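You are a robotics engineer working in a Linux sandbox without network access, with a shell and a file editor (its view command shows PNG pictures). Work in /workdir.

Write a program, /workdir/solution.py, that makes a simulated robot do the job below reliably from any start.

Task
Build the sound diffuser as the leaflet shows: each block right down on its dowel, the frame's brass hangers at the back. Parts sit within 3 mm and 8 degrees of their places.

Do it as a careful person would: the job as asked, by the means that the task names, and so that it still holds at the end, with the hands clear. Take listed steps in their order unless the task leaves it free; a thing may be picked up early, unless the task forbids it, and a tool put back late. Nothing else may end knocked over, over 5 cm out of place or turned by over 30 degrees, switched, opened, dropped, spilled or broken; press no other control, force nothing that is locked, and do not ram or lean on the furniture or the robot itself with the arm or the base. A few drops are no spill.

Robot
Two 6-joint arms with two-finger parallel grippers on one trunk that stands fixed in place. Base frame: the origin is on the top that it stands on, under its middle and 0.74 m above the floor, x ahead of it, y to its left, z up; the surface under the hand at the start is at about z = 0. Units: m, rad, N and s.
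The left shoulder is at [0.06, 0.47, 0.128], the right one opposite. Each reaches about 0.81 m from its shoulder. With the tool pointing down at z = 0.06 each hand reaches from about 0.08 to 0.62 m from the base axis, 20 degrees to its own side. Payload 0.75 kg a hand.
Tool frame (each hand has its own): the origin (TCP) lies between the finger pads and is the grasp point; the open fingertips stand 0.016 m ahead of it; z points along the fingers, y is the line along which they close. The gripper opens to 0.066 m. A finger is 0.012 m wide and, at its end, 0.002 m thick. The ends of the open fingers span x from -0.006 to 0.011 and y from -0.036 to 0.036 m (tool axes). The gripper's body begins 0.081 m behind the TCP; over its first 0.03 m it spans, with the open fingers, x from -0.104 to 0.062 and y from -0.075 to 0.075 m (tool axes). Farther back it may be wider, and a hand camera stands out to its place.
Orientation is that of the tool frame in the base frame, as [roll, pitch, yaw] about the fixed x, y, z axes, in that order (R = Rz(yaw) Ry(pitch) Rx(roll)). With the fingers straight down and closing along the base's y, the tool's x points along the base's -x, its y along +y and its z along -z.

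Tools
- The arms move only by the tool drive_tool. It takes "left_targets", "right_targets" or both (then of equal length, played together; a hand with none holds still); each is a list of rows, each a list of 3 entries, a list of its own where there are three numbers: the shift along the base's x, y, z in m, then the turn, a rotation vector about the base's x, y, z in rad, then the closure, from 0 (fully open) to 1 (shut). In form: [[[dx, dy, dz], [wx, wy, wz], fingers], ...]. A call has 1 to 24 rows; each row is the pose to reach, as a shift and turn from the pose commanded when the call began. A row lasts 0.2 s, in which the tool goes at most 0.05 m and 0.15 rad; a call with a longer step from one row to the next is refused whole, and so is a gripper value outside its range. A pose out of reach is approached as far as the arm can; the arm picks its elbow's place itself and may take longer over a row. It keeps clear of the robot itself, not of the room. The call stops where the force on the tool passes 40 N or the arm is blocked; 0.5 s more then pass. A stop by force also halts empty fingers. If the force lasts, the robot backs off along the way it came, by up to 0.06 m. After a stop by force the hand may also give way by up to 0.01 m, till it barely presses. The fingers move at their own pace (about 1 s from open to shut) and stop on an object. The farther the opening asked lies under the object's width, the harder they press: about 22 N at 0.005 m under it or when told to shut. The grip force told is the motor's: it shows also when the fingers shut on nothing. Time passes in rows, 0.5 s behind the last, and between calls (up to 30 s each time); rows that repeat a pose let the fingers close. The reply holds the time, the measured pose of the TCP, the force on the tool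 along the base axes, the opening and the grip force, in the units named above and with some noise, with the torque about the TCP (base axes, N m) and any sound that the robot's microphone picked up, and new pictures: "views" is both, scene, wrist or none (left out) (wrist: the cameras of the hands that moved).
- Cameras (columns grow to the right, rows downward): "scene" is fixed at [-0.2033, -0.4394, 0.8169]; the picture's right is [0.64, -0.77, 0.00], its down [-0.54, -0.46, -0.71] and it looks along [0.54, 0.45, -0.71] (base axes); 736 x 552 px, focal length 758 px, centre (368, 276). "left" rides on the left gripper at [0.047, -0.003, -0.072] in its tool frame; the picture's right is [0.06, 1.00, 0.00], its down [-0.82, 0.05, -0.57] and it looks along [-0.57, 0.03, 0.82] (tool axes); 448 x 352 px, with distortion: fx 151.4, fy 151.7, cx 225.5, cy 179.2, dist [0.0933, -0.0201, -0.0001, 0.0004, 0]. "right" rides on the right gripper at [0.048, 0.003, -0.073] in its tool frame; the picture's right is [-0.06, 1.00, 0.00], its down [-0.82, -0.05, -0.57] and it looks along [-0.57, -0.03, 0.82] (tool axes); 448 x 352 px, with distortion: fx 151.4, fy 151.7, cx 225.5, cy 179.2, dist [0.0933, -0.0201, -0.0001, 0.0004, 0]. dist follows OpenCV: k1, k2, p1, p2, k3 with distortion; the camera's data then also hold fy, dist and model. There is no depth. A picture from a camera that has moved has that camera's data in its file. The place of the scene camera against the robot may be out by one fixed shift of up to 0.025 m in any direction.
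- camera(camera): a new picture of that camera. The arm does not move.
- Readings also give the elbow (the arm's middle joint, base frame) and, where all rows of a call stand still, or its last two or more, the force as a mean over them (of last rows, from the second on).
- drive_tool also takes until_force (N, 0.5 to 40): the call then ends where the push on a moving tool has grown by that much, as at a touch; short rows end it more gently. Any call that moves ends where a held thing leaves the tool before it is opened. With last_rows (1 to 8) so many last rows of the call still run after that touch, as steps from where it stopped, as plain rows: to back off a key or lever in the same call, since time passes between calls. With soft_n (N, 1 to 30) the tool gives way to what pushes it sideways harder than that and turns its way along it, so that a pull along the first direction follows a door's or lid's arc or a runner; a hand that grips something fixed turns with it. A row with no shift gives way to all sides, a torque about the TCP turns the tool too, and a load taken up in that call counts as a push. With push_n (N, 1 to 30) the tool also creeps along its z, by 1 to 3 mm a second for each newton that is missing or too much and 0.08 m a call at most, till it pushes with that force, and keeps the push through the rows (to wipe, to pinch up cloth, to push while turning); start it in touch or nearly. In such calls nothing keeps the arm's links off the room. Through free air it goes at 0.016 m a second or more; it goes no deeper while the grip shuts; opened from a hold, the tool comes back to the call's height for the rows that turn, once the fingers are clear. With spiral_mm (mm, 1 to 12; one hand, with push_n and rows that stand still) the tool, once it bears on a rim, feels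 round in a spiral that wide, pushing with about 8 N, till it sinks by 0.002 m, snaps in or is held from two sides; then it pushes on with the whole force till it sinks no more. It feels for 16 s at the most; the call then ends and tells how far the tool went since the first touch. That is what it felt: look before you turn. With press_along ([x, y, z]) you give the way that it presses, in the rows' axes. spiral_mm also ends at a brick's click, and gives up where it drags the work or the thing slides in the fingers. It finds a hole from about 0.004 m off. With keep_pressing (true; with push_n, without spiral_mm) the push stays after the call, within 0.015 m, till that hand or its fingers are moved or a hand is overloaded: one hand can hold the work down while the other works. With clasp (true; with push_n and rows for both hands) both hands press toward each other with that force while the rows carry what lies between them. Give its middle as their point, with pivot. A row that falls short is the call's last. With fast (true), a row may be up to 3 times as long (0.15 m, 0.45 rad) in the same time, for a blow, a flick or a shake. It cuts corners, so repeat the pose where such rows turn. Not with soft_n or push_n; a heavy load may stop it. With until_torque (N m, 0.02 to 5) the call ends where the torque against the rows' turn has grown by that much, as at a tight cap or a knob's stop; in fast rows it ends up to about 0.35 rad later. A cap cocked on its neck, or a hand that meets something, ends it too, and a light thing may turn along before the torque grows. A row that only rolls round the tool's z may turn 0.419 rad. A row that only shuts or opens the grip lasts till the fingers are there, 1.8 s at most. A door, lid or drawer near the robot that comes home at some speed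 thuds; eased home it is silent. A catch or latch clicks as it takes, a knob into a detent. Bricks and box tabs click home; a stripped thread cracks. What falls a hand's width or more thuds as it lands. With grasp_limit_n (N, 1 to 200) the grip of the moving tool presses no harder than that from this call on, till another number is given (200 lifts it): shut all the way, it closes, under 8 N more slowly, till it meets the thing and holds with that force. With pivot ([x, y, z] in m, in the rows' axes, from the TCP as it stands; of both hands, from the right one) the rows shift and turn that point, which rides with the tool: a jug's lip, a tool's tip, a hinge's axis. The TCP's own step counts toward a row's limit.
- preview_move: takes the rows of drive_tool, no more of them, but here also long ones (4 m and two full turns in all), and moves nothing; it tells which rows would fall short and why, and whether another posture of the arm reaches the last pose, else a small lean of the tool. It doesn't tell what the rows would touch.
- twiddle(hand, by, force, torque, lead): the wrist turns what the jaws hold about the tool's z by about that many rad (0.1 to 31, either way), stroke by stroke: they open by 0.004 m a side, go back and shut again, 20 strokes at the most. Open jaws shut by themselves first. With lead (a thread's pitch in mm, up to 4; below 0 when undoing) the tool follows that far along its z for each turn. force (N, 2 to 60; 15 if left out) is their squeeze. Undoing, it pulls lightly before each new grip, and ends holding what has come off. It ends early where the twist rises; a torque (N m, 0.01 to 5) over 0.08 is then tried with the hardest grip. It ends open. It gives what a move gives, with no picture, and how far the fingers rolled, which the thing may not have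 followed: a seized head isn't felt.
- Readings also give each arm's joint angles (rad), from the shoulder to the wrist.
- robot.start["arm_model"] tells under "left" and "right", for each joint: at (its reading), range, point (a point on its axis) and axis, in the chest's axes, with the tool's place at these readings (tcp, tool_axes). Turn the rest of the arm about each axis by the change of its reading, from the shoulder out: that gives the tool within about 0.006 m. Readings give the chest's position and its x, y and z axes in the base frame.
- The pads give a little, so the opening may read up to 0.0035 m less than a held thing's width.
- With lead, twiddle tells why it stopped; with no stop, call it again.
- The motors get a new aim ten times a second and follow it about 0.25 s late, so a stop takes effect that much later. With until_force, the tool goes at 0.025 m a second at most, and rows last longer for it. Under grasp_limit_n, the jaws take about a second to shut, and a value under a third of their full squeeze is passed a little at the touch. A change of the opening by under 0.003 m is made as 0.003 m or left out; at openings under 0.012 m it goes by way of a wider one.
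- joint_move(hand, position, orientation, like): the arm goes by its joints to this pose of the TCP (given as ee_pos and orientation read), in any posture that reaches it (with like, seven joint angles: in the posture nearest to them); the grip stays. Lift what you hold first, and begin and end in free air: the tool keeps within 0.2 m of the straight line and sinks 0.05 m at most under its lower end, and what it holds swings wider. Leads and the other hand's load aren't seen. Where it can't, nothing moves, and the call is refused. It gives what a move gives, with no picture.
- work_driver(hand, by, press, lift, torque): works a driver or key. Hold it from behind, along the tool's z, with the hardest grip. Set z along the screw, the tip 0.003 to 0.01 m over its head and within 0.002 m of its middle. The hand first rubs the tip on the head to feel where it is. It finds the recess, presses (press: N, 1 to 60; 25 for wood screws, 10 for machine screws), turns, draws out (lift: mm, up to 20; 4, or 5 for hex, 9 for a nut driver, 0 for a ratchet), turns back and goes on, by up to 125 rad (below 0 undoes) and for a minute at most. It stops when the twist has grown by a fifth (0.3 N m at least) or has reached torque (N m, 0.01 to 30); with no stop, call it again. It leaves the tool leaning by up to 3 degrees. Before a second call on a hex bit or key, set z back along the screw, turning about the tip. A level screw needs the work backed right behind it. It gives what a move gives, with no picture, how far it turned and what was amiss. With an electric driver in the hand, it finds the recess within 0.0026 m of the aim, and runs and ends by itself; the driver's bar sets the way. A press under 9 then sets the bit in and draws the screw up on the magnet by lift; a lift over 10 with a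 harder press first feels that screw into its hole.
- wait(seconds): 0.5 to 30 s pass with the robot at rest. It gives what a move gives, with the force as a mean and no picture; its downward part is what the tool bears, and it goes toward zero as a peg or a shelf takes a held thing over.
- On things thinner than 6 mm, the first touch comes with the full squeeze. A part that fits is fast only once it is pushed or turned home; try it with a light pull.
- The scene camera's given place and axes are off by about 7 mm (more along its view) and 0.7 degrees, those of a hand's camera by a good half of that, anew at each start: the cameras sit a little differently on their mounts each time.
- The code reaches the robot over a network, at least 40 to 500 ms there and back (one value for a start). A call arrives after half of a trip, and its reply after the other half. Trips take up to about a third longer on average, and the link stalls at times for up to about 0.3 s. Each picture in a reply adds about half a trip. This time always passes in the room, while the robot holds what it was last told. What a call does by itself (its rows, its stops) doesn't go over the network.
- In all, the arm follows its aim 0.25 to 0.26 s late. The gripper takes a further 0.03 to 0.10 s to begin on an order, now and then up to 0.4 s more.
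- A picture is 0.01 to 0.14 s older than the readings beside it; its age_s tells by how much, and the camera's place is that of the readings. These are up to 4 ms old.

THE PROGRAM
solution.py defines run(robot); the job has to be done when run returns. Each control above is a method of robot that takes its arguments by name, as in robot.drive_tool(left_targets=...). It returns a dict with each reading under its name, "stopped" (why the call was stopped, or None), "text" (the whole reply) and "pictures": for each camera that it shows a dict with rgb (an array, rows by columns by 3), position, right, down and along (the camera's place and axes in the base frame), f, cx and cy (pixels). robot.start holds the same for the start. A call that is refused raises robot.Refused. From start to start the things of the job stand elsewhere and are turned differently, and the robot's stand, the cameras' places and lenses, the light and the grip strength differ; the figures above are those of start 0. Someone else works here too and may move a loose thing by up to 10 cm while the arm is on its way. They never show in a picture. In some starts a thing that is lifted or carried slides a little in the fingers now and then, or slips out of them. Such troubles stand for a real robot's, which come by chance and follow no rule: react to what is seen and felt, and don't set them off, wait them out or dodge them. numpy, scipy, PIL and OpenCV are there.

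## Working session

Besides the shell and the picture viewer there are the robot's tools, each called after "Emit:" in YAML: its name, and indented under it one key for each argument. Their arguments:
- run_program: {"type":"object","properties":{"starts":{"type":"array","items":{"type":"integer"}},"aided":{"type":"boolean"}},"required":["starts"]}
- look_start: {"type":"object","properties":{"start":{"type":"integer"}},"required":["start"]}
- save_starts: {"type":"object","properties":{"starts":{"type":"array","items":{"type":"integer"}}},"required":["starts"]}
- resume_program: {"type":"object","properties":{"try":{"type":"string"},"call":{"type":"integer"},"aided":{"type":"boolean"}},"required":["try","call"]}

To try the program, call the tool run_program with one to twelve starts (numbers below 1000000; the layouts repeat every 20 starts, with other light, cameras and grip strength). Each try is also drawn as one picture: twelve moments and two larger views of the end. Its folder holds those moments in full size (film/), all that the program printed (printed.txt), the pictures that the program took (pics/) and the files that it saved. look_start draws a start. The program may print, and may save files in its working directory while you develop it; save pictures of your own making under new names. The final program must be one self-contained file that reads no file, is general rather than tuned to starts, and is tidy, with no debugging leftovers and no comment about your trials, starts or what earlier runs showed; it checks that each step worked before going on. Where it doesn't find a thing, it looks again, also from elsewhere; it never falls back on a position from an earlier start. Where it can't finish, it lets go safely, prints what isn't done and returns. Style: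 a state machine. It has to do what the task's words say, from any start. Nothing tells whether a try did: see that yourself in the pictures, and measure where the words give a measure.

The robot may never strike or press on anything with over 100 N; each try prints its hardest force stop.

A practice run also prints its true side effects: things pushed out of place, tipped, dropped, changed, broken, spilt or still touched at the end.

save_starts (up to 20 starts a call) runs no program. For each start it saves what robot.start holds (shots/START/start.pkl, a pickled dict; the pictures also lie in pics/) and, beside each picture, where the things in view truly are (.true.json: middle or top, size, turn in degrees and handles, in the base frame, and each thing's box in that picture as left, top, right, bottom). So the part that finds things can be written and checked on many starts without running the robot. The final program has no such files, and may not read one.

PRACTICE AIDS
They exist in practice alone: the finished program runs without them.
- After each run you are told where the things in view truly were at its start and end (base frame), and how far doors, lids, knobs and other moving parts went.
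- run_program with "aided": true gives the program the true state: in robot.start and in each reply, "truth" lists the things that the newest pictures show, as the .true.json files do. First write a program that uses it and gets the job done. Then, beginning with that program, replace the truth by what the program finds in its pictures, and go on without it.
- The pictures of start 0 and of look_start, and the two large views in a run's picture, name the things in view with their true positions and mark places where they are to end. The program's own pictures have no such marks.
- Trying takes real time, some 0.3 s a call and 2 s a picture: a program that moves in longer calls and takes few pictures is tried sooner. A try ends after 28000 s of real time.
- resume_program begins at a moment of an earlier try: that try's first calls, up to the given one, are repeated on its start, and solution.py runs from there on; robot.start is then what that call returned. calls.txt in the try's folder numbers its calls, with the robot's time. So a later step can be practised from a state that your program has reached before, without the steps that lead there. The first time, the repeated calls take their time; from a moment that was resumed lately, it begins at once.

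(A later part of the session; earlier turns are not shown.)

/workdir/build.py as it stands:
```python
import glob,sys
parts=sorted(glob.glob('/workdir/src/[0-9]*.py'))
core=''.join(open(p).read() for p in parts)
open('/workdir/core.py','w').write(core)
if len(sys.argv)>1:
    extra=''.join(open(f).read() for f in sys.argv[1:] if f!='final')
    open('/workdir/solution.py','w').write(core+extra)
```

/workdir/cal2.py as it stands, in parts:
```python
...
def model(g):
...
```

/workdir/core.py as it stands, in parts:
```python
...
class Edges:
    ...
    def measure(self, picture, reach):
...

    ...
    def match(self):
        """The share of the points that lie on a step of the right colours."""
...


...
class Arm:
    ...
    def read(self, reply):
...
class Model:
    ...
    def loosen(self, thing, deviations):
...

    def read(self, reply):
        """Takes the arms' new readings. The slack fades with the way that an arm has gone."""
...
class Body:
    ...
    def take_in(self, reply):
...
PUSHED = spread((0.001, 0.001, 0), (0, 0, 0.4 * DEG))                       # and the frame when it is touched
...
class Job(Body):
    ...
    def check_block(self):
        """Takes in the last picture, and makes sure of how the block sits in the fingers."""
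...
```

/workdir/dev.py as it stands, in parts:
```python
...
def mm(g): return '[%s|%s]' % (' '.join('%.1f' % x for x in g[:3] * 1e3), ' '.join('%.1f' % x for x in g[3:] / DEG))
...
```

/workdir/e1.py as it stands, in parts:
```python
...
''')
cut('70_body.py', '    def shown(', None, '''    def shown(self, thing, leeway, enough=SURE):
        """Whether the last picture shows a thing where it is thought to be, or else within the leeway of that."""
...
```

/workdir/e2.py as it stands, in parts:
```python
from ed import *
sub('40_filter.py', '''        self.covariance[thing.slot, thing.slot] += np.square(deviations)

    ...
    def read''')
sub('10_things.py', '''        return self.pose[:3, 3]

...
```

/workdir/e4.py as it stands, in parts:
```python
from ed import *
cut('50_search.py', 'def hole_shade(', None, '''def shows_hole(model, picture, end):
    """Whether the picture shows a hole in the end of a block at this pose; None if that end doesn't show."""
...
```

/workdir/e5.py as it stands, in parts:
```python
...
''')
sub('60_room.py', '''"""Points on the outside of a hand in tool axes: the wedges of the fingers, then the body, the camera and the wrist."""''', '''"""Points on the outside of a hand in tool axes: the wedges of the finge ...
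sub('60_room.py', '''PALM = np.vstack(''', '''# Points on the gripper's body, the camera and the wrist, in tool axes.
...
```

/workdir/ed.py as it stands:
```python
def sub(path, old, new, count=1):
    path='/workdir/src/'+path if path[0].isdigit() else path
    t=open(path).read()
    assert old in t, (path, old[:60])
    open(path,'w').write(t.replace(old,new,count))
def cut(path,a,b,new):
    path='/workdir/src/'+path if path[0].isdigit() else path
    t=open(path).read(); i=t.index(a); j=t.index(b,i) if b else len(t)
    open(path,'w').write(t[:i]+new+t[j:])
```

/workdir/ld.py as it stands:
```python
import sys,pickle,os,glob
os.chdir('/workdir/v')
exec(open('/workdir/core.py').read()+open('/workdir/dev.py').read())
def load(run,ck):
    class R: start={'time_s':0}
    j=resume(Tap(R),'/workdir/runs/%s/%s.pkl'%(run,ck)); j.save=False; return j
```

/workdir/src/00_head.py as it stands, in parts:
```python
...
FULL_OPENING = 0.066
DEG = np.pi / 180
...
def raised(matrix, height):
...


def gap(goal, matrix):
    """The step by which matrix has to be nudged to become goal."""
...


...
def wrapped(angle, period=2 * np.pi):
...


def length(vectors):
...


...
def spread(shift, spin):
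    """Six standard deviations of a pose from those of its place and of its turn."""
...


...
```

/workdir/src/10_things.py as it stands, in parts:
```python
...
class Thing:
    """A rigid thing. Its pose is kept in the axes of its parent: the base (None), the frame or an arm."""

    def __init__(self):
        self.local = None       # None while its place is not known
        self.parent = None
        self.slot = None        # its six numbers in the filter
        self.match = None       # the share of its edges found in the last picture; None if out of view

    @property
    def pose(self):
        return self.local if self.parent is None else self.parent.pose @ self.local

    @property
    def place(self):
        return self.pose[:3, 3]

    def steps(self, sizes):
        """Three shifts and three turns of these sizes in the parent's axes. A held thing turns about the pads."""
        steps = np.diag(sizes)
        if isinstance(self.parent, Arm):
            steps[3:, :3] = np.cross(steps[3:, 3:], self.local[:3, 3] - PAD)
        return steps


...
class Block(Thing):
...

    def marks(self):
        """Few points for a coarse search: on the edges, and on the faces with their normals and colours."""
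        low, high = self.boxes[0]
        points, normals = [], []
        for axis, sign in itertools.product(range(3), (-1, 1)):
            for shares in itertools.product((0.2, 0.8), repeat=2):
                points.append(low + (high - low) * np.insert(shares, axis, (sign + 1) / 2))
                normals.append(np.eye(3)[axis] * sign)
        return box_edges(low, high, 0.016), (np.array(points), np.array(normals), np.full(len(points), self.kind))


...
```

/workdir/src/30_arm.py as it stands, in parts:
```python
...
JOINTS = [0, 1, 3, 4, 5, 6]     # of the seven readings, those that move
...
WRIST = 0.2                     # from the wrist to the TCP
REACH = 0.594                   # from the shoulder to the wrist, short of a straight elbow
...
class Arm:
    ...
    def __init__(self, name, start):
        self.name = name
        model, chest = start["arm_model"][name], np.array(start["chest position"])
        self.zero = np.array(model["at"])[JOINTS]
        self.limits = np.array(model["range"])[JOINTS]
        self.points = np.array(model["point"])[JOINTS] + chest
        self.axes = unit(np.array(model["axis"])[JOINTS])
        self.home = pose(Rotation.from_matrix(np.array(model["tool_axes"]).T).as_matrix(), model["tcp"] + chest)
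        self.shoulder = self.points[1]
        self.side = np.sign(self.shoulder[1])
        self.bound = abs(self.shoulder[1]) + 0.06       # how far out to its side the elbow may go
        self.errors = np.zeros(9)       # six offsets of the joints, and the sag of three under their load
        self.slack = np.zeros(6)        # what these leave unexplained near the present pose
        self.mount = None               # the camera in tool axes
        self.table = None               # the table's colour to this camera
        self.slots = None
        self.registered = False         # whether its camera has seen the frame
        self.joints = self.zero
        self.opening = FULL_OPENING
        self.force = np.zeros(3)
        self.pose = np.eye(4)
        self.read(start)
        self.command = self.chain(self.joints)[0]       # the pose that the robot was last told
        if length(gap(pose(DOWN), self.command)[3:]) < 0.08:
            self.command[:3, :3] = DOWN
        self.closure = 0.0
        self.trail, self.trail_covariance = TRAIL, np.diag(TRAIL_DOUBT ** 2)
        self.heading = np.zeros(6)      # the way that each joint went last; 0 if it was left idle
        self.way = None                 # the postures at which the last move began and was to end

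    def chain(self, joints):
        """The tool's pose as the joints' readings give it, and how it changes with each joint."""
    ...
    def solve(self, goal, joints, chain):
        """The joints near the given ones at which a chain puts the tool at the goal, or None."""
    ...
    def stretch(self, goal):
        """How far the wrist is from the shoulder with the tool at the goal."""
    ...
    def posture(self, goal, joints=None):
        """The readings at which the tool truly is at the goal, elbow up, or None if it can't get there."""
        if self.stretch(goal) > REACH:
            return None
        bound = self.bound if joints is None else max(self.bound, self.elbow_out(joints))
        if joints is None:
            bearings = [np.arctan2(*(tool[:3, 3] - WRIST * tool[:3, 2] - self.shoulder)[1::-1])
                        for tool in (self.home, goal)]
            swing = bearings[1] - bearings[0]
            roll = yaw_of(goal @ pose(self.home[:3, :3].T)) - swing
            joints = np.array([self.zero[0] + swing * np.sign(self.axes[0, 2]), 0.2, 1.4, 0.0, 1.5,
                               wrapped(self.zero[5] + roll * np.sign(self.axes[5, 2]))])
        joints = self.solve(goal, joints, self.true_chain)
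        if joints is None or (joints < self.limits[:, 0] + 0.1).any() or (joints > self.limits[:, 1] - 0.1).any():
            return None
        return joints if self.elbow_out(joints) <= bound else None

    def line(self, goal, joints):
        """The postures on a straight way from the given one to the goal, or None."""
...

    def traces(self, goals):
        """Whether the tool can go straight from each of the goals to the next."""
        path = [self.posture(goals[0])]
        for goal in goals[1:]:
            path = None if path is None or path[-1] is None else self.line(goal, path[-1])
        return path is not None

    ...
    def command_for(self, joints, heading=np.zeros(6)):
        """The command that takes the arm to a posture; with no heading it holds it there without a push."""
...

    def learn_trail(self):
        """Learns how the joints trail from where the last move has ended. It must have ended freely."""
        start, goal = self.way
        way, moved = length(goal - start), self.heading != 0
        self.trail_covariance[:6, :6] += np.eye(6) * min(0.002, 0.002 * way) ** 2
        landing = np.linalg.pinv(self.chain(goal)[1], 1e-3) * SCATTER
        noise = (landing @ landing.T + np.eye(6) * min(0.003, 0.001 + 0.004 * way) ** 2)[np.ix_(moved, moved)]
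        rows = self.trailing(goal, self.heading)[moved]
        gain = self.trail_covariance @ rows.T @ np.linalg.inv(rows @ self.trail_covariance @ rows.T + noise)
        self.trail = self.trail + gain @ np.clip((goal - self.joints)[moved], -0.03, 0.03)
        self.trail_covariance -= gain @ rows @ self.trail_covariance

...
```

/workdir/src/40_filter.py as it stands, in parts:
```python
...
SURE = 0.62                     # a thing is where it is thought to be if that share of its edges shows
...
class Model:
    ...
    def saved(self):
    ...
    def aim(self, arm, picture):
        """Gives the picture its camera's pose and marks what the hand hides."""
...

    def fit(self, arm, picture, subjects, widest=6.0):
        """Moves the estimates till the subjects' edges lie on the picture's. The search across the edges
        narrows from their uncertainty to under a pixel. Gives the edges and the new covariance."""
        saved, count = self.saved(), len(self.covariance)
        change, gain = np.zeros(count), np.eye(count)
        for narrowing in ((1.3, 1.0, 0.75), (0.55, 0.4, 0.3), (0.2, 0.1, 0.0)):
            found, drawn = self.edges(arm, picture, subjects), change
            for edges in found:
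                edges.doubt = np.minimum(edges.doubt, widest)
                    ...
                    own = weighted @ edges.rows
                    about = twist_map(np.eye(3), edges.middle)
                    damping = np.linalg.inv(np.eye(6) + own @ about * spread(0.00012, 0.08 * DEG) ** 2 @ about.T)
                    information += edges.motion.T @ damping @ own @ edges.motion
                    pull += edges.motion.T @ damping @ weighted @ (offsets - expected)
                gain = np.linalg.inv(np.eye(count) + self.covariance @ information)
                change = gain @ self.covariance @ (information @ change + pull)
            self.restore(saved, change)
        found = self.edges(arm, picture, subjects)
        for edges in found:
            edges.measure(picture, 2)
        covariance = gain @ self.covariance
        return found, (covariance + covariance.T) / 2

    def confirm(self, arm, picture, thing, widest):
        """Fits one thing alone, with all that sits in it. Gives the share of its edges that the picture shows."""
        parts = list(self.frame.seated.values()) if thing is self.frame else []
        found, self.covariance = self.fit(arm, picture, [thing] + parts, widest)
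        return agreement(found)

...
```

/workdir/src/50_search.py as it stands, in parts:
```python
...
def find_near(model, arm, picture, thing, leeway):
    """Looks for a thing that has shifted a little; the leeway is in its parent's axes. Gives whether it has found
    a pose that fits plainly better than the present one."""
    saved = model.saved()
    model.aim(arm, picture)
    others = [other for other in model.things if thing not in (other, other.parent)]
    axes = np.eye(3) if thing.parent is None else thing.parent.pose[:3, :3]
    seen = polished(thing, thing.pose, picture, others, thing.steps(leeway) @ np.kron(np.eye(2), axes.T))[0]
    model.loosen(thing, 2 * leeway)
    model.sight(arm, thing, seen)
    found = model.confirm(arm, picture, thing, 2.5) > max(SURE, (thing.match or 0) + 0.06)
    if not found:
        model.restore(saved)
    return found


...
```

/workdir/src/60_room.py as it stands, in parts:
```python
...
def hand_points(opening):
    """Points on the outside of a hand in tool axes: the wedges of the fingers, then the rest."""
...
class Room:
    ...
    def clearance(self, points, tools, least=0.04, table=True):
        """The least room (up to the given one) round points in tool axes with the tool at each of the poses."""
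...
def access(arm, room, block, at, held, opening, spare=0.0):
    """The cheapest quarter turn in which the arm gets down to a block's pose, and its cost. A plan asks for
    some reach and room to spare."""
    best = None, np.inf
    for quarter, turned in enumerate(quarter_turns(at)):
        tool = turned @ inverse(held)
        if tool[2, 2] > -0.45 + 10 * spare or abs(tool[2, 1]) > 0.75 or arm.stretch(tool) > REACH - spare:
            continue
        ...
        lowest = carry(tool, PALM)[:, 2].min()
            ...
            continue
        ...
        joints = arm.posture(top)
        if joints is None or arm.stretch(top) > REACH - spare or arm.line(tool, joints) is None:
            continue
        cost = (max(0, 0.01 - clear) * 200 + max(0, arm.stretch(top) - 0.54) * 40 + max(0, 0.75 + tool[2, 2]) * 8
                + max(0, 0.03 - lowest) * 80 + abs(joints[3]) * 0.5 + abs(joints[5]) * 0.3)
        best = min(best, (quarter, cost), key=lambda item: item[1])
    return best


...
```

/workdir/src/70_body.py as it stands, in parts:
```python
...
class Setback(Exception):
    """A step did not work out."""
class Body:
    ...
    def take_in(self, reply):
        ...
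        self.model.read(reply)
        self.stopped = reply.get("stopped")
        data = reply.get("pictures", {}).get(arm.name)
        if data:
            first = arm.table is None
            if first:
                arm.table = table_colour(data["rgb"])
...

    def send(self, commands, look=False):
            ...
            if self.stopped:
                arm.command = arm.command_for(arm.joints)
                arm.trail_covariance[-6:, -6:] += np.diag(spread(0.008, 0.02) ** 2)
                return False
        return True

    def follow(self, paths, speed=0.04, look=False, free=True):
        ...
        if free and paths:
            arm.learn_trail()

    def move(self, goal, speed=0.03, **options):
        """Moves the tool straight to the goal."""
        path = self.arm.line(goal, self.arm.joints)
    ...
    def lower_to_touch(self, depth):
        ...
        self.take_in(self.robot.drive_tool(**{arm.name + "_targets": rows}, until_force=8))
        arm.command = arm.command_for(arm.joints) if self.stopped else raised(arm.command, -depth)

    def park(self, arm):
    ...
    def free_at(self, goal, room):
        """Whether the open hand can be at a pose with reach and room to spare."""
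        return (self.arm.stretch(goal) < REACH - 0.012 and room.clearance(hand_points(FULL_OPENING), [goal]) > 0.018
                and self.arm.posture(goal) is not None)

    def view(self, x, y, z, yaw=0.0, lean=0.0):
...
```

```bash
cd /workdir; cat > b2.py <<'E'
# bench: replays the pictures taken while a block is held; reports jumps and refusals
exec(open('/workdir/ld.py').read())
tot=0; M=[]
for run in sys.argv[1:]:
    calls=pickle.load(open('/workdir/runs/%s/calls.pkl'%run,'rb'))
    for f in sorted(glob.glob('/workdir/runs/%s/ck_*_bring.pkl'%run)):
        n=int(f.split('ck_')[1][:3]); j=load(run,os.path.basename(f)[:-4]); j.__class__=Job
        for a in j.arms: a.bound=1
        b=j.block; k=n+1
        while k<len(calls) and abs(calls[k][2][j.arm.name+'_opening']-.038)<.004 and k<n+14:
            j.take_in(calls[k][2])
            if calls[k][2].get('pictures'):
                ref=b.local; tot+=1
                try: j.model.loosen(j.frame,PUSHED); j.check_block(); ok=True
                except Setback: ok=False
                e=gap(b.local,ref); M.append(b.match or 0)
                if not ok or length(e[:3])>.003 or length(e[3:])>3*DEG: print(run,k,'SMLX'[b.kind],ok,mm(e),'%.2f'%(b.match or 0))
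            k+=1
print(tot,np.percentile(M,[0,1,5,25,50]),'cpu',time.process_time())
E
python3 build.py; (python3 b2.py 024_start29 024_start30 > v/b2a.txt 2>&1 &) ; python3 b2.py 024_start34 020_start12 > v/b2b.txt 2>&1; sleep 20; cat v/b2a.txt v/b2b.txt
```

```text
024_start34 68 S True [1.4 0.1 5.1|-0.1 -0.5 0.3] 0.93
024_start34 165 S True [0.3 0.1 2.6|-0.4 -3.1 -0.1] 0.87
024_start34 182 M True [-11.9 -4.9 7.0|-10.4 3.4 -11.9] 0.95
024_start34 188 M True [12.8 1.5 -11.4|0.4 18.7 3.5] 0.97
024_start34 232 M True [1.8 -0.3 -3.6|-0.2 4.8 -0.4] 0.90
024_start34 247 M True [1.1 -0.0 -2.6|-0.1 3.4 0.1] 0.93
127 [0.73 0.73 0.77 0.84 0.9 ] cpu 222.692879308
```

```bash
cd /workdir; sleep 45; cat v/b2a.txt; grep -A75 '^== choose call 173' runs/024_start34/log.txt | cut -c1-190
```

```text
024_start29 313 L False [-30.8 -7.6 7.2|8.4 -18.1 6.8] 0.47
024_start29 314 L False [0.6 -0.4 -0.3|0.2 0.1 0.2] 0.52
024_start29 315 L True [-4.0 -0.7 -1.8|0.4 -3.5 -1.6] 0.67
024_start29 316 L False [-0.0 -0.0 -0.0|0.0 -0.0 0.0] 0.43
024_start29 317 L True [4.2 0.4 0.9|-0.3 3.1 1.2] 0.67
024_start29 319 L False [0.0 -0.4 -0.1|0.3 0.0 0.3] 0.55
024_start29 320 L False [-0.3 -0.6 0.0|0.3 -0.2 0.4] 0.50
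024_start29 321 L True [-9.9 4.2 -0.2|-0.4 -5.9 -4.6] 0.70
024_start29 315 L True [-3.5 -0.8 -1.9|0.4 -3.3 -1.5] 0.67
024_start29 316 L False [-0.0 -0.0 -0.0|0.0 -0.0 0.0] 0.43
024_start29 317 L False [5.5 0.4 1.0|-0.3 4.0 1.1] 0.58
024_start29 319 L False [1.2 -0.2 0.0|0.1 0.8 0.3] 0.50
024_start29 320 L True [-7.8 -1.2 -1.2|-0.2 -5.5 -2.5] 0.68
024_start29 319 L False [-1.7 -0.5 -0.1|0.4 -1.2 0.6] 0.51
024_start29 320 L True [-4.0 2.6 -0.2|-1.1 -2.6 -2.7] 0.83
024_start29 320 L True [-4.0 2.6 -0.2|-1.1 -2.6 -2.7] 0.83
024_start30 271 L False [-0.1 -0.1 -0.2|0.1 -0.1 0.0] 0.61
024_start30 455 X True [3.5 0.7 -1.3|-0.4 2.5 0.3] 0.93
218 [0.43 0.47 0.63 0.83 0.91] cpu 279.27222078
== choose call 173 t 522 real 616 cpu 105
   plan right medium [ 282. -279.    4.] -> (0, 5) lean 8 tip 27.0
== approach call 173 t 522 real 617 cpu 106
   174 t528 r at [ 303 -278   97] err [18.4 0.7 -8.6|3.9 -3.0 -2.4] F [-0.1  0.5  1.9] op 52.9
   174 WATCH cam [-0.5 -0.5 1.1|-0.1 0.0 -0.1] fr [0. 0.] 0 x99 l94 m99 x75 l100 *m100 g88 
      hole medium [None, np.False_] False
== grasp call 174 t 528 real 622 cpu 107
   175 t530 r at [ 303 -274   75] err [18.8 4.5 -5.4|3.7 -3.7 -1.8] F [ 0.6 -0.1  2.6] op 52.9
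   176 t531 r at [ 303 -269   48] err [18.3 10.5 -3.0|3.6 -3.8 -0.6] F [ 0.4 -0.3  1.8] op 52.9
   176 WATCH cam [-0.4 -0.4 -0.7|0.1 -0.1 0.0] fr [0. 0.] 0 x97 l85 m63 l91 g77 *m13 
   176 WATCH cam [-0.0 -0.0 0.0|0.0 0.0 0.0] fr [-0.  0.] 0 x98 l85 m65 l91 *m98 g77 
   177 t534 r at [ 301 -262   50] err [15.8 13.3 -0.9|4.8 -3.2 -0.3] F [ 1.3 -0.5 -1.9] op 52.9
   179 t538 r at [ 325 -241  128] err [6.5 9.0 -0.3|4.6 -2.2 0.4] F [-0.2  0.3 -3.6] op 37.1
   179 WATCH cam [-0.4 -0.8 0.6|-0.1 -0.2 0.0] fr [ 0.1 -0.1] 93 F97 x82 S87 x82 S86 l94 l0 m40 *m4 held [0.0 0.0 0.0|0.0 0.0 0.0]
   SETBACK grasp the block is not in the fingers as it was
== recover call 179 t 538 real 637 cpu 108
   180 t540 r at [ 329 -236  172] err [4.3 4.8 2.2|4.3 -2.4 0.2] F [ 0.   0.8 -3.9] op 37.1 C
   181 t543 r at [221 -34 251] err [-17.5 -10.8 1.2|3.4 -2.6 1.9] F [-2.4 -6.3 -3.7] op 36.0
   181 WATCH cam [0.6 1.0 -0.8|0.3 0.1 -0.1] fr [0.4 2.4] 93 F90 x73 l97 x70 m97 S96 l79 x97 l74 m11 l36 *m12 held [0.0 0.0 0.0|0.0 0.0 0.0]
== bring call 181 t 543 real 647 cpu 110
   182 t548 r at [347 -44 111] err [-3.9 3.7 -3.2|3.5 -1.6 -0.6] F [0.1 0.6 1.4] op 36.0
   182 WATCH cam [-0.6 -0.8 0.1|-0.0 -0.0 0.1] fr [-0.1  0.4] 87 F89 S84 l59 x89 S87 l89 *m6 held [0.0 0.0 0.0|0.0 0.0 0.0]
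   182 WATCH cam [-0.1 0.1 0.1|-0.0 0.0 0.0] fr [-0.1 -0. ] 90 F90 S84 l59 x89 S90 l89 *m95 held [0.1 0.0 -0.0|-0.0 0.0 -0.0]
== insert call 182 t 548 real 654 cpu 111
   183 t552 r at [329 -40  95] err [-7.3 4.2 -4.0|2.6 -1.9 -0.5] F [-2.  -4.1  1.6] op 36.0
   183 WATCH cam [-0.3 0.2 -0.1|-0.1 0.0 0.1] fr [-0.2 -0.3] 85 F85 S87 x97 S83 l98 *m95 held [0.0 0.1 -0.0|-0.1 -0.2 0.2]
      misfit [-5.7 7.1 30.2|2.6 -2.1 -0.7] aim [[ 1.5 -0. ]]
   184 t554 r at [333 -43  91] err [-3.8 1.6 -8.0|2.2 -0.9 -0.6] F [-3.1 -5.6 -2.1] op 35.6
      misfit [-2.9 3.8 26.7|2.2 -0.9 -0.6] aim [[ 1.5 -0. ]]
   185 t556 r at [334 -44  90] err [-2.2 0.5 -9.5|2.0 -0.7 -0.7] F [-3.3 -5.5 -0.1] op 35.3
      misfit [-1.5 2.4 25.4|2.0 -0.7 -0.7] aim [[ 1.5 -0. ]]
   186 t558 r at [335 -45  90] err [-1.7 -0.0 -9.5|1.5 -0.7 -0.5] F [-2.2 -5.1 -2.2] op 35.3
      misfit [-1.1 1.4 25.3|1.5 -0.7 -0.5] aim [[ 1.5 -0. ]]
   187 t560 r at [339 -44  85] err [2.1 0.5 -2.7|2.2 -1.2 -0.9] F [-1.2 -4.5  4. ] op 35.3 C
      misfit [3.3 1.3 20.4|2.2 -1.2 -0.9] aim []
   188 t562 r at [340 -43  83] err [3.7 0.3 -2.1|2.1 -1.5 -0.8] F [ 0.8 -6.1  4.7] op 34.9
   188 WATCH cam [-0.1 0.0 -0.2|0.0 -0.1 0.1] fr [-0.2 -0. ] 77 F72 S61 x90 S87 l92 *m15 held [-0.0 0.0 0.0|-0.0 -0.0 -0.0]
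   188 WATCH cam [-0.1 -0.0 -0.0|0.0 -0.0 0.0] fr [-0. -0.] 83 F80 x96 S87 l92 *m97 held [-0.0 0.0 -0.0|-0.0 -0.0 0.0]
      misfit [-9.8 7.4 25.0|7.4 16.5 -3.1] aim [[0. 0.]]
   189 t566 r at [341 -45  84] err [4.6 -3.1 -4.0|2.5 -1.9 -2.4] F [ 4.1 -1.3  7.2] op 34.2
      misfit [6.5 0.0 16.4|2.5 -1.9 -2.4] aim [[0. 0.]]
   190 t568 r at [338 -46  81] err [2.1 -3.9 -7.0|1.6 -1.1 -1.9] F [ 1.5 -7.   3.5] op 33.8
      misfit [3.3 -1.7 13.7|1.6 -1.1 -1.9] aim [[0. 0.]]
   191 t570 r at [337 -45  81] err [0.8 -2.4 -7.3|1.7 -1.1 -1.7] F [ 2.2 -4.5  4.7] op 33.8
      misfit [1.9 -0.1 13.4|1.7 -1.1 -1.7] aim [[0. 0.]]
   192 t572 r at [340 -45  74] err [4.0 -3.1 -3.0|2.3 -1.1 -2.8] F [ 0.6 -2.5  4.5] op 33.8 C
      misfit [5.2 0.1 6.2|2.3 -1.1 -2.9] aim []
== press call 192 t 572 real 687 cpu 112
   193 t574 r at [344 -43  62] err [7.8 -1.2 -1.6|2.5 -1.5 -2.7] F [ 4.5 -2.2  5.5] op 33.8 C
   193 WATCH cam [-0.5 -0.1 -0.3|0.0 0.1 -0.0] fr [0. 0.] 45 x82 l100 F34 S4 S75 *m1 held [0.0 -0.0 -0.0|0.0 0.0 0.0]
   SETBACK press the block is not in the fingers as it was
== recover call 193 t 574 real 691 cpu 113
   194 t577 r at [333 -47 160] err [-10.6 -3.3 -10.1|1.5 0.7 -0.3] F [ 1.2  1.6 -2.9] op 33.8 C
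   195 t580 r at [231 -35 236] err [-7.6 -11.4 -14.5|0.4 0.3 4.0] F [ 0.1  1.1 -3.1] op 33.8
   195 WATCH cam [0.5 0.7 -0.8|0.1 -0.0 -0.1] fr [0.5 0.6] 75 F74 l100 S72 x82 m97 S96 l75 x96 l62 x36 m7 S19 *m3 held [-0.0 0.0 0.0|-0.0 -0.0 -0.0]
== bring call 195 t 580 real 699 cpu 115
   196 t584 r at [327 -43 110] err [-8.8 0.1 -11.8|1.4 -0.1 -0.8] F [0.4 0.6 1.8] op 33.8
   196 WATCH cam [-0.8 -0.4 -0.2|-0.1 0.1 -0.0] fr [0.4 0. ] 59 x100 l100 S89 l96 F37 x36 *m3 held [-0.0 -0.0 -0.0|0.0 -0.0 0.0]
   SETBACK bring the block is not in the fingers as it was
== recover call 196 t 584 real 704 cpu 115
   197 t587 r at [320 -49 161] err [-6.7 -6.1 -8.8|1.0 0.7 -0.9] F [-0.2  2.4 -2.4] op 33.8 C
== stow call 197 t 587 real 706 cpu 115
== bring call 197 t 587 real 706 cpu 115
   199 t594 r at [ 444 -372   83] err [32.0 5.2 5.6|7.2 -0.4 5.2] F [ 1.  -0.7  1.7] op 33.8
   199 WATCH cam [1.0 -3.4 -0.0|-0.2 0.0 0.4] fr [0.2 0.4] 0 x98 l71 m18 *m11 held [0.0 0.0 -0.0|-0.0 0.0 -0.0]
   SETBACK bring the block is not in the fingers as it was
== recover call 199 t 594 real 715 cpu 116
   200 t597 r at [ 464 -372  172] err [19.0 2.2 2.2|5.1 0.2 5.9] F [ 0.3  0.  -3.4] op 33.8 C
== stow call 200 t 597 real 717 cpu 117
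== bring call 200 t 597 real 718 cpu 117
   201 t603 r at [ 464 -405   75] err [31.1 -4.5 -3.1|1.0 -3.6 -2.3] F [1.3 0.4 1.2] op 33.8
   201 WATCH cam [0.0 0.0 0.0|0.0 0.0 0.0] fr [0. 0.] 0 *m14 held [0.0 0.0 0.0|0.0 0.0 0.0]
   SETBACK bring the block is not in the fingers as it was
== recover call 201 t 603 real 725 cpu 117
== let_go call 201 t 603 real 725 cpu 117
   202 t606 r at [ 458 -413   70] err [27.4 -9.3 -4.9|0.2 -3.7 -2.9] F [-0.3  0.4  1.2] op 33.8
```

```bash
cd /workdir; cp -r src src_v2; python3 - <<'E'
from ed import *
# ---- arm
sub('30_arm.py','''        self.limits = np.array(model["range"])[JOINTS]
''','''        self.limits = np.array(model["range"])[JOINTS] + (0.1, -0.1)
        self.limits[3], self.limits[4, 0] = (-2.5, 2.5), 0.14       # the wrist must not flip over
        self.dead_ends = []             # postures past which the robot would not go
''')
sub('30_arm.py','''        joints = self.solve(goal, joints, self.true_chain)
        if joints is None or (joints < self.limits[:, 0] + 0.1).any() or (joints > self.limits[:, 1] - 0.1).any():
            return None
''','''        low, high = np.minimum(self.limits[:, 0], joints), np.maximum(self.limits[:, 1], joints)
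        joints = self.solve(goal, joints, self.true_chain)
        if joints is None or (joints < low).any() or (joints > high).any():
            return None
''')
sub('30_arm.py','''wrapped(self.zero[5] + roll * np.sign(self.axes[5, 2]))])
''','''wrapped(self.zero[5] + roll * np.sign(self.axes[5, 2]))]).clip(*self.limits.T)
''')
sub('30_arm.py','''    def traces(self, goals):''','''    def shuns(self, path):
        """Whether a path of postures is missing or comes near a dead end."""
        return path is None or any(abs(path - joints).max(1).min() < 0.15 for joints in self.dead_ends)

    def traces(self, goals):''')
sub('30_arm.py','''    def learn_trail(self):
        """Learns how the joints trail from where the last move has ended. It must have ended freely."""
        start, goal = self.way
        way, moved = length(goal - start), self.heading != 0
''','''    def doubt_command(self):
        """Allows for the robot's commanded pose having come apart from the one kept here."""
        self.trail_covariance[-6:, -6:] += np.diag(spread(0.008, 0.02) ** 2)

    def halted(self):
        """Takes in that the robot has given up its command and holds the arm where it is."""
        self.command = self.command_for(self.joints)
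        self.doubt_command()

    def miss(self):
        """How far from its end the last move has ended. A turn counts as a shift of the wrist."""
        step = gap(self.chain(self.way[1])[0], self.chain(self.joints)[0])
        return max(length(step[:3]), length(step[3:]) * WRIST)

    def learn_trail(self):
        """Learns how the joints trail from where the last move has ended. It must have ended freely."""
        start, goal = self.way
        way, moved = length(goal - start), self.heading != 0
        if self.miss() > 0.012:
            self.doubt_command()
''')
sub('30_arm.py','np.clip((goal - self.joints)[moved], -0.03, 0.03)','np.clip((goal - self.joints)[moved], -0.08, 0.08)')
# ---- body
sub('70_body.py','''        self.stopped = reply.get("stopped")
''','''        self.stopped = reply.get("stopped")
        if "out of reach" in reply.get("text", ""):
            self.stopped = "out of reach"
            arm.dead_ends.append(arm.joints)
''')
sub('70_body.py','''                arm.command = arm.command_for(arm.joints)
                arm.trail_covariance[-6:, -6:] += np.diag(spread(0.008, 0.02) ** 2)
''','''                for each in self.arms:
                    each.halted()
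''')
sub('70_body.py','''            arm.learn_trail()
''','''            arm.learn_trail()
            if arm.miss() > 0.03:
                raise Setback("the %s arm has not arrived" % arm.name)
''')
sub('70_body.py','''        arm.command = arm.command_for(arm.joints) if self.stopped else raised(arm.command, -depth)
''','''        arm.halted()
''')
sub('70_body.py','''        return (self.arm.stretch(goal) < REACH - 0.012 and room.clearance(hand_points(FULL_OPENING), [goal]) > 0.018
                and self.arm.posture(goal) is not None)
''','''        if self.arm.stretch(goal) > REACH - 0.012 or room.clearance(hand_points(FULL_OPENING), [goal]) < 0.018:
            return False
        joints = self.arm.posture(goal)
        return joints is not None and not self.arm.shuns(joints[None])
''')
sub('60_room.py','''arm.stretch(top) > REACH - spare or arm.line(tool, joints) is None:
            continue
''','''arm.stretch(top) > REACH - spare or arm.shuns(arm.line(tool, joints)):
            continue
''')
sub('60_room.py','''max(0, 0.03 - lowest) * 80 + abs(joints[3]) * 0.5 + abs(joints[5]) * 0.3)
''','''max(0, 0.03 - lowest) * 80 + abs(joints[3]) * 0.5 + max(0, 0.4 - joints[4]) * 4
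                + abs(joints[5]) * 0.3)
''')
E
python3 - <<'E'
import re,glob,numpy as np
# distribution of landing errors in free moves of normal runs
E=[]
for d in sorted(glob.glob('/workdir/runs/02[012]_*')):
    for l in open(d+'/log.txt'):
        m=re.match(r'\s+(\d+) t\d+ (.) at .* err \[(.*)\|(.*?)\] F .*op [\d.]+$',l.rstrip())
        if m:
            a=np.linalg.norm([float(x) for x in m.group(3).split()]); b=np.linalg.norm([float(x) for x in m.group(4).split()])*np.pi/180*200
            E.append(max(a,b))
            if max(a,b)>11: print(d[-11:],l.rstrip()[:110])
print(len(E),np.percentile(E,[50,90,99,99.9]))
E
```

```text
020_start27    146 t326 r at [ 301 -142  181] err [20.0 -185.8 26.8|-7.7 1.5 -70.1] F [ 1.1  0.5 -3.1] op 1.5
022_start21    22 t73 r at [ 241 -145  151] err [-18.4 -137.3 63.3|-4.4 1.7 -36.9] F [-1.6 -4.  -1.2] op 66.0
022_start21    59 t155 r at [262 -75 150] err [-73.1 -146.2 47.8|-14.5 3.3 -58.2] F [-1.2 -5.  -1.2] op 66.0
022_start21    184 t426 r at [ 285 -103  221] err [-13.6 -97.7 52.7|-2.0 6.7 43.3] F [-1.9 -4.4 -3.7] op 66.0
022_start21    212 t497 l at [291 226 189] err [-2.0 74.6 24.3|-0.3 0.4 0.1] F [-2.5  2.7 -1.3] op 66.0
022_start21    273 t633 r at [190  -2 229] err [-66.7 -70.8 54.7|-0.1 0.2 0.5] F [-0.6 -4.6 -0.8] op 66.0
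022_start21    297 t687 r at [ 346 -144  245] err [10.5 -178.0 27.8|-8.8 2.9 -50.0] F [-3.2 -3.7 -1.5] op 66.0
022_start21    337 t790 l at [319 372 263] err [-13.5 180.9 48.0|0.1 1.0 1.8] F [ 0.3  0.7 -2.2] op 65.5
022_start21    380 t907 l at [166  99 221] err [-89.3 -50.4 5.7|1.3 2.5 -60.6] F [ 0.9 -4.6  1.4] op 65.5
022_start21    404 t968 r at [ 150 -293   45] err [0.8 1.0 16.1|-0.2 0.1 -0.2] F [ 0.6 -0.1  1.7] op 51.1
022_start21    405 t970 r at [ 149 -294   45] err [0.5 -0.2 16.2|-0.2 0.4 -0.3] F [ 1.  -0.4  2.2] op 51.1
022_start21    407 t973 r at [ 147 -294   99] err [-1.0 0.2 11.9|-0.2 0.8 -0.4] F [-0.1  1.2 -4.4] op 37.2
022_start21    411 t986 r at [129  23  63] err [-0.6 -9.1 -3.2|-3.6 0.6 -0.2] F [-0.4 -1.3  0.8] op 37.1
022_start21    412 t988 r at [127  24  60] err [-2.9 -8.0 -6.4|-3.6 0.7 0.4] F [-0.5  0.3  0.8] op 37.1
022_start21    413 t990 r at [130  23  60] err [0.6 -8.7 -6.2|-3.6 0.6 0.1] F [-0.3 -1.   1.4] op 37.1
022_start22    51 t147 r at [282 -74 175] err [-52.3 -165.8 72.2|-10.4 2.2 -57.6] F [-1.9 -4.5 -1.2] op 66.0
022_start22    126 t330 l at [325 448 157] err [29.6 359.4 29.5|0.7 0.2 76.2] F [ 0.7  0.7 -2.3] op 66.0
022_start22    180 t462 r at [ 285 -101  198] err [-19.1 -110.9 31.2|-3.0 8.5 55.4] F [-0.5  0.1 -2.7] op 66.0
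022_start22    209 t531 r at [ 329 -111  219] err [72.6 -193.3 40.9|-8.8 2.3 -64.5] F [-2.3 -4.  -2.6] op 66.0
022_start22    250 t632 l at [325 261 216] err [-3.4 132.2 25.8|-0.0 -0.1 -6.9] F [ 1.1  0.1 -1.1] op 66.0
022_start22    307 t792 r at [331  -6 262] err [-7.8 -57.8 44.0|-0.0 -0.3 2.7] F [-3.5 -5.6 -2.4] op 66.0
022_start22    364 t964 l at [195 154 243] err [-50.9 -5.9 26.9|1.4 3.6 -37.8] F [ 1.9 -4.8  1.2] op 65.5
022_start24    21 t67 r at [ 250 -184  140] err [-18.5 -174.2 54.6|-4.7 1.2 -52.1] F [-1.4 -3.2 -1.3] op 66.1
022_start24    140 t313 r at [ 314 -160  172] err [-33.1 -149.3 56.3|-4.6 1.3 -66.6] F [ 0.3  0.9 -2.4] op 66.1
022_start24    179 t392 r at [307 -20 177] err [-1.4 -9.0 9.5|0.1 -0.0 -0.2] F [-2.8 -6.3 -1.2] op 66.1
022_start24    265 t560 l at [374 430 236] err [25.3 244.1 18.0|-0.0 1.0 4.4] F [ 0.4  1.  -2.3] op 65.5
022_start24    295 t623 l at [295 258 231] err [25.0 112.0 16.1|0.2 0.7 3.5] F [-1.8  2.3 -3.1] op 65.5
022_start24    356 t756 l at [277 112 266] err [-29.8 6.8 16.1|0.0 -0.1 -0.3] F [-2.5  3.1 -3.2] op 65.5
022_start26    159 t373 r at [ 197 -154  196] err [2.1 -67.2 30.0|0.2 -0.5 -3.7] F [-1.3 -3.3 -1.4] op 66.0
022_start26    186 t430 r at [ 289 -266  185] err [141.3 -254.1 7.1|0.4 0.2 -10.8] F [ 0.4 -0.6 -2.5] op 66.0
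022_start26    211 t488 l at [196 168 205] err [15.3 98.8 38.5|-0.4 0.1 -1.7] F [-1.5  3.4 -1.9] op 66.0
022_start26    236 t540 l at [260  84 161] err [38.7 51.5 -28.6|0.2 0.2 -4.8] F [-2.5  4.4 -2.3] op 66.0
022_start26    263 t600 l at [275 354 192] err [61.1 242.0 -24.5|0.2 0.4 65.8] F [ 1.   0.2 -2.1] op 65.5
022_start26    290 t663 l at [264 262 178] err [124.3 196.6 -38.8|6.5 -6.5 144.3] F [ 0.8  0.4 -3. ] op 65.5
022_start26    337 t763 r at [203 -41 279] err [20.2 -68.5 25.3|-0.0 -0.2 -6.4] F [-1.7 -3.8 -2.2] op 66.0
3743 [  1.30608482   2.3430749    9.97643498 247.40193258]
```

```bash
cd /workdir; python3 - <<'E'
from ed import *
sub('30_arm.py','if self.miss() > 0.012:','if self.miss() > 0.008:')
sub('40_filter.py','''        found = self.edges(arm, picture, subjects)
        for edges in found:
            edges.measure(picture, 2)
        covariance = gain @ self.covariance
        return found, (covariance + covariance.T) / 2
''','''        covariance = gain @ self.covariance
        return self.measured(arm, picture, subjects), (covariance + covariance.T) / 2
''')
sub('40_filter.py','''    def fit(self, arm, picture, subjects, widest=6.0):''','''    def measured(self, arm, picture, subjects):
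        """The subjects' edges with the steps that the picture shows right at them."""
        found = self.edges(arm, picture, subjects)
        for edges in found:
            edges.measure(picture, 2)
        return found

    def support(self, arm, picture, thing):
        """How much the picture speaks for a thing's pose: edge points that show count for it, others against."""
        return sum(len(edges.rows) * (edges.match() - 0.4) for edges in self.measured(arm, picture, thing.parts))

    def fit(self, arm, picture, subjects, widest=6.0):''')
sub('40_filter.py','''        parts = list(self.frame.seated.values()) if thing is self.frame else []
        found, self.covariance = self.fit(arm, picture, [thing] + parts, widest)
''','''        found, self.covariance = self.fit(arm, picture, [arm] if thing is arm else thing.parts, widest)
''')
sub('10_things.py','''    def steps(self, sizes):''','''    @property
    def parts(self):
        """The thing with all that sits in it."""
        return [self]

    def steps(self, sizes):''')
sub('10_things.py','''    def marks(self):
        """Like a block's marks''','''    @property
    def parts(self):
        return [self, *self.seated.values()]

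    def marks(self):
        """Like a block's marks''')
sub('50_search.py','''    saved = model.saved()
    model.aim(arm, picture)
    others = [other for other in model.things if thing not in (other, other.parent)]''','''    saved, before = model.saved(), model.support(arm, picture, thing)
    others = [other for other in model.things if other not in thing.parts]''')
sub('50_search.py','''    found = model.confirm(arm, picture, thing, 2.5) > max(SURE, (thing.match or 0) + 0.06)
''','''    found = model.confirm(arm, picture, thing, 2.5) > SURE and model.support(arm, picture, thing) > 1.1 * before + 1.5
''')
E
python3 build.py
cat > b3.py <<'E'
# prints the supports at each find_near
import sys
src=open(sys.argv[1]).read(); sys.argv=sys.argv[1:]
src=src.replace("exec(open('/workdir/ld.py').read())","""exec(open('/workdir/ld.py').read())
_fn=find_near
def find_near(model,arm,picture,thing,leeway):
    allv=lambda: sum(len(e.rows)*(e.match()-.4) for e in model.measured(arm,picture,[t for t in model.things if t.parent in (None,model.frame,arm)]))
    own=lambda: [(len(e.rows),round(e.match(),2)) for e in model.measured(arm,picture,[thing])]
    ref=thing.local; a,o=allv(),own(); rs=model.restore; last=[None]
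    cf=model.confirm
    def confirm(*x):
        r=cf(*x); last[0]=(own(),allv(),gap(thing.local,ref)); return r
    model.confirm=confirm
    r=_fn(model,arm,picture,thing,leeway); del model.confirm
    o2,a2,g=last[0]
    if VERB and length(g[3:])>2*DEG: print('     near',r,o,o2,'all %+.0f'%(a2-a),mm(g))
    return r
VERB=True
""")
exec(src)
E
sed -i "s/for f in sorted(glob.glob('\/workdir\/runs\/%s\/ck_\*_bring.pkl'%run)):/for f in sorted(glob.glob('\/workdir\/runs\/%s\/%s_bring.pkl'%(run,os.environ.get('CK','ck_*')))):/" b2.py
(CK='ck_3[01]?' python3 b3.py b2.py 024_start29 > v/b2a.txt 2>&1; CK='ck_27?' python3 b3.py b2.py 024_start30 >> v/b2a.txt 2>&1 ) & python3 b1.py 014_start1 014_start3 > v/b1.txt 2>&1; wait; cat v/b2a.txt v/b1.txt
```

```text
     near False [(82, np.float32(0.69))] [(22, np.float32(0.95))] all -34 [-31.9 -6.4 6.3|7.3 -19.3 6.1]
     near True [(22, np.float32(0.59))] [(26, np.float32(0.67))] all +2 [-4.2 -0.8 -1.9|0.5 -3.5 -1.6]
     near False [(26, np.float32(0.67))] [(33, np.float32(0.51))] all -10 [-26.2 -3.4 -35.4|3.6 -28.2 -7.1]
024_start29 315 L True [-3.5 -0.8 -1.9|0.4 -3.3 -1.5] 0.67
     near False [(24, np.float32(0.4))] [(19, np.float32(0.43))] all +1 [-22.8 -0.3 -11.2|0.6 -18.8 -3.4]
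     near False [(24, np.float32(0.4))] [(22, np.float32(0.25))] all -9 [19.4 0.0 -3.0|-2.2 1.4 -0.9]
024_start29 316 L False [-0.0 -0.0 -0.0|0.0 -0.0 0.0] 0.43
     near False [(43, np.float32(0.58))] [(63, np.float32(0.4))] all -15 [-6.3 0.0 4.0|1.3 -1.5 1.1]
     near False [(43, np.float32(0.58))] [(31, np.float32(0.6))] all -8 [-11.5 8.0 -0.7|-3.6 -7.5 -5.9]
024_start29 317 L False [5.5 0.4 1.0|-0.3 4.0 1.1] 0.58
     near False [(35, np.float32(0.75))] [(34, np.float32(0.32))] all -24 [-10.4 1.7 3.1|-0.1 -4.5 -1.7]
     near False [(35, np.float32(0.75))] [(31, np.float32(0.42))] all -13 [21.7 -6.4 -11.5|1.8 2.7 0.6]
     near False [(46, np.float32(0.5))] [(52, np.float32(0.31))] all -20 [-9.6 2.2 -0.0|0.2 -6.0 -2.1]
     near False [(46, np.float32(0.5))] [(34, np.float32(0.26))] all -34 [4.7 -6.1 -11.0|2.2 -11.5 3.5]
024_start29 319 L False [1.2 -0.2 0.0|0.1 0.8 0.3] 0.50
     near False [(79, np.float32(0.48))] [(51, np.float32(0.57))] all +2 [-5.1 -0.3 -0.0|0.8 -3.3 0.1]
     near False [(79, np.float32(0.48))] [(27, np.float32(0.68))] all +1 [-6.1 -0.9 -1.0|-0.3 -4.3 -3.1]
024_start29 320 L False [-1.9 -0.7 -0.3|0.4 -1.4 0.5] 0.48
     near False [(79, np.float32(0.32))] [(54, np.float32(0.42))] all +7 [-5.4 0.8 2.0|0.1 -2.2 -0.0]
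     near False [(79, np.float32(0.32))] [(27, np.float32(0.59))] all +11 [-7.4 -4.1 -0.9|0.7 -4.9 -2.6]
024_start29 321 L False [0.0 -0.0 0.0|0.0 0.0 0.0] 0.34
     near False [(35, np.float32(0.75))] [(41, np.float32(0.29))] all -26 [-9.5 0.7 2.2|0.3 -4.5 -1.1]
     near False [(35, np.float32(0.75))] [(31, np.float32(0.42))] all -13 [21.8 -6.5 -11.6|1.9 2.8 0.7]
     near False [(46, np.float32(0.51))] [(37, np.float32(0.43))] all -4 [-1.3 -2.7 -1.2|2.0 -1.5 1.2]
     near False [(46, np.float32(0.51))] [(31, np.float32(0.43))] all -19 [10.6 -4.8 -14.1|0.5 -7.5 -0.2]
024_start29 319 L False [-1.7 -0.5 -0.1|0.4 -1.2 0.6] 0.51
     near False [(54, np.float32(0.62))] [(27, np.float32(0.8))] all -1 [-3.5 3.5 -0.6|-1.4 -2.3 -3.6]
     near False [(54, np.float32(0.62))] [(60, np.float32(0.47))] all -8 [-13.5 -5.4 -4.6|3.4 -10.0 -3.2]
     near False [(54, np.float32(0.43))] [(32, np.float32(0.62))] all +5 [-5.4 4.2 -1.7|-1.3 -4.2 -3.8]
     near False [(54, np.float32(0.43))] [(36, np.float32(0.36))] all -3 [-29.3 6.9 -22.5|-3.9 -26.6 -13.4]
024_start29 321 L False [0.0 -0.0 0.0|0.0 0.0 0.0] 0.35
     near False [(54, np.float32(0.62))] [(27, np.float32(0.8))] all -1 [-3.5 3.5 -0.6|-1.4 -2.3 -3.6]
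     near False [(54, np.float32(0.62))] [(60, np.float32(0.47))] all -8 [-13.5 -5.4 -4.6|3.4 -10.0 -3.2]
     near False [(54, np.float32(0.43))] [(32, np.float32(0.62))] all +5 [-5.4 4.2 -1.7|-1.3 -4.2 -3.8]
     near False [(54, np.float32(0.43))] [(36, np.float32(0.36))] all -3 [-29.3 6.9 -22.5|-3.9 -26.6 -13.4]
024_start29 321 L False [0.0 -0.0 0.0|0.0 0.0 0.0] 0.35
22 [0.34 0.34 0.35 0.5  0.68] cpu 104.40642637
024_start30 271 L False [-0.1 -0.1 -0.2|0.1 -0.1 0.0] 0.61
     near False [(52, np.float32(0.73))] [(54, np.float32(0.47))] all -10 [9.1 0.3 -1.0|-0.4 9.2 -2.0]
     near False [(52, np.float32(0.73))] [(35, np.float32(0.38))] all -17 [-19.4 2.6 -7.1|-2.2 -20.2 -0.7]
     near False [(48, np.float32(0.71))] [(35, np.float32(0.49))] all -10 [-22.9 0.1 -9.2|0.2 -23.9 -0.4]
     near False [(48, np.float32(0.71))] [(36, np.float32(0.39))] all -16 [-36.4 8.7 -8.9|-5.4 -31.4 -4.1]
     near False [(52, np.float32(0.73))] [(52, np.float32(0.45))] all -12 [9.2 0.7 -1.0|-0.7 9.2 -2.5]
     near False [(52, np.float32(0.73))] [(35, np.float32(0.38))] all -18 [-19.4 2.6 -7.1|-2.2 -20.2 -0.7]
     near False [(48, np.float32(0.71))] [(35, np.float32(0.49))] all -10 [-23.0 0.1 -9.2|0.2 -24.0 -0.4]
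     near False [(48, np.float32(0.71))] [(35, np.float32(0.34))] all -19 [-26.1 7.7 -4.8|-6.9 -23.0 -3.7]
14 [0.61 0.62 0.64 0.65 0.68] cpu 31.47354166
108 refused 0 wrong 0 cpu 193.996710158
```

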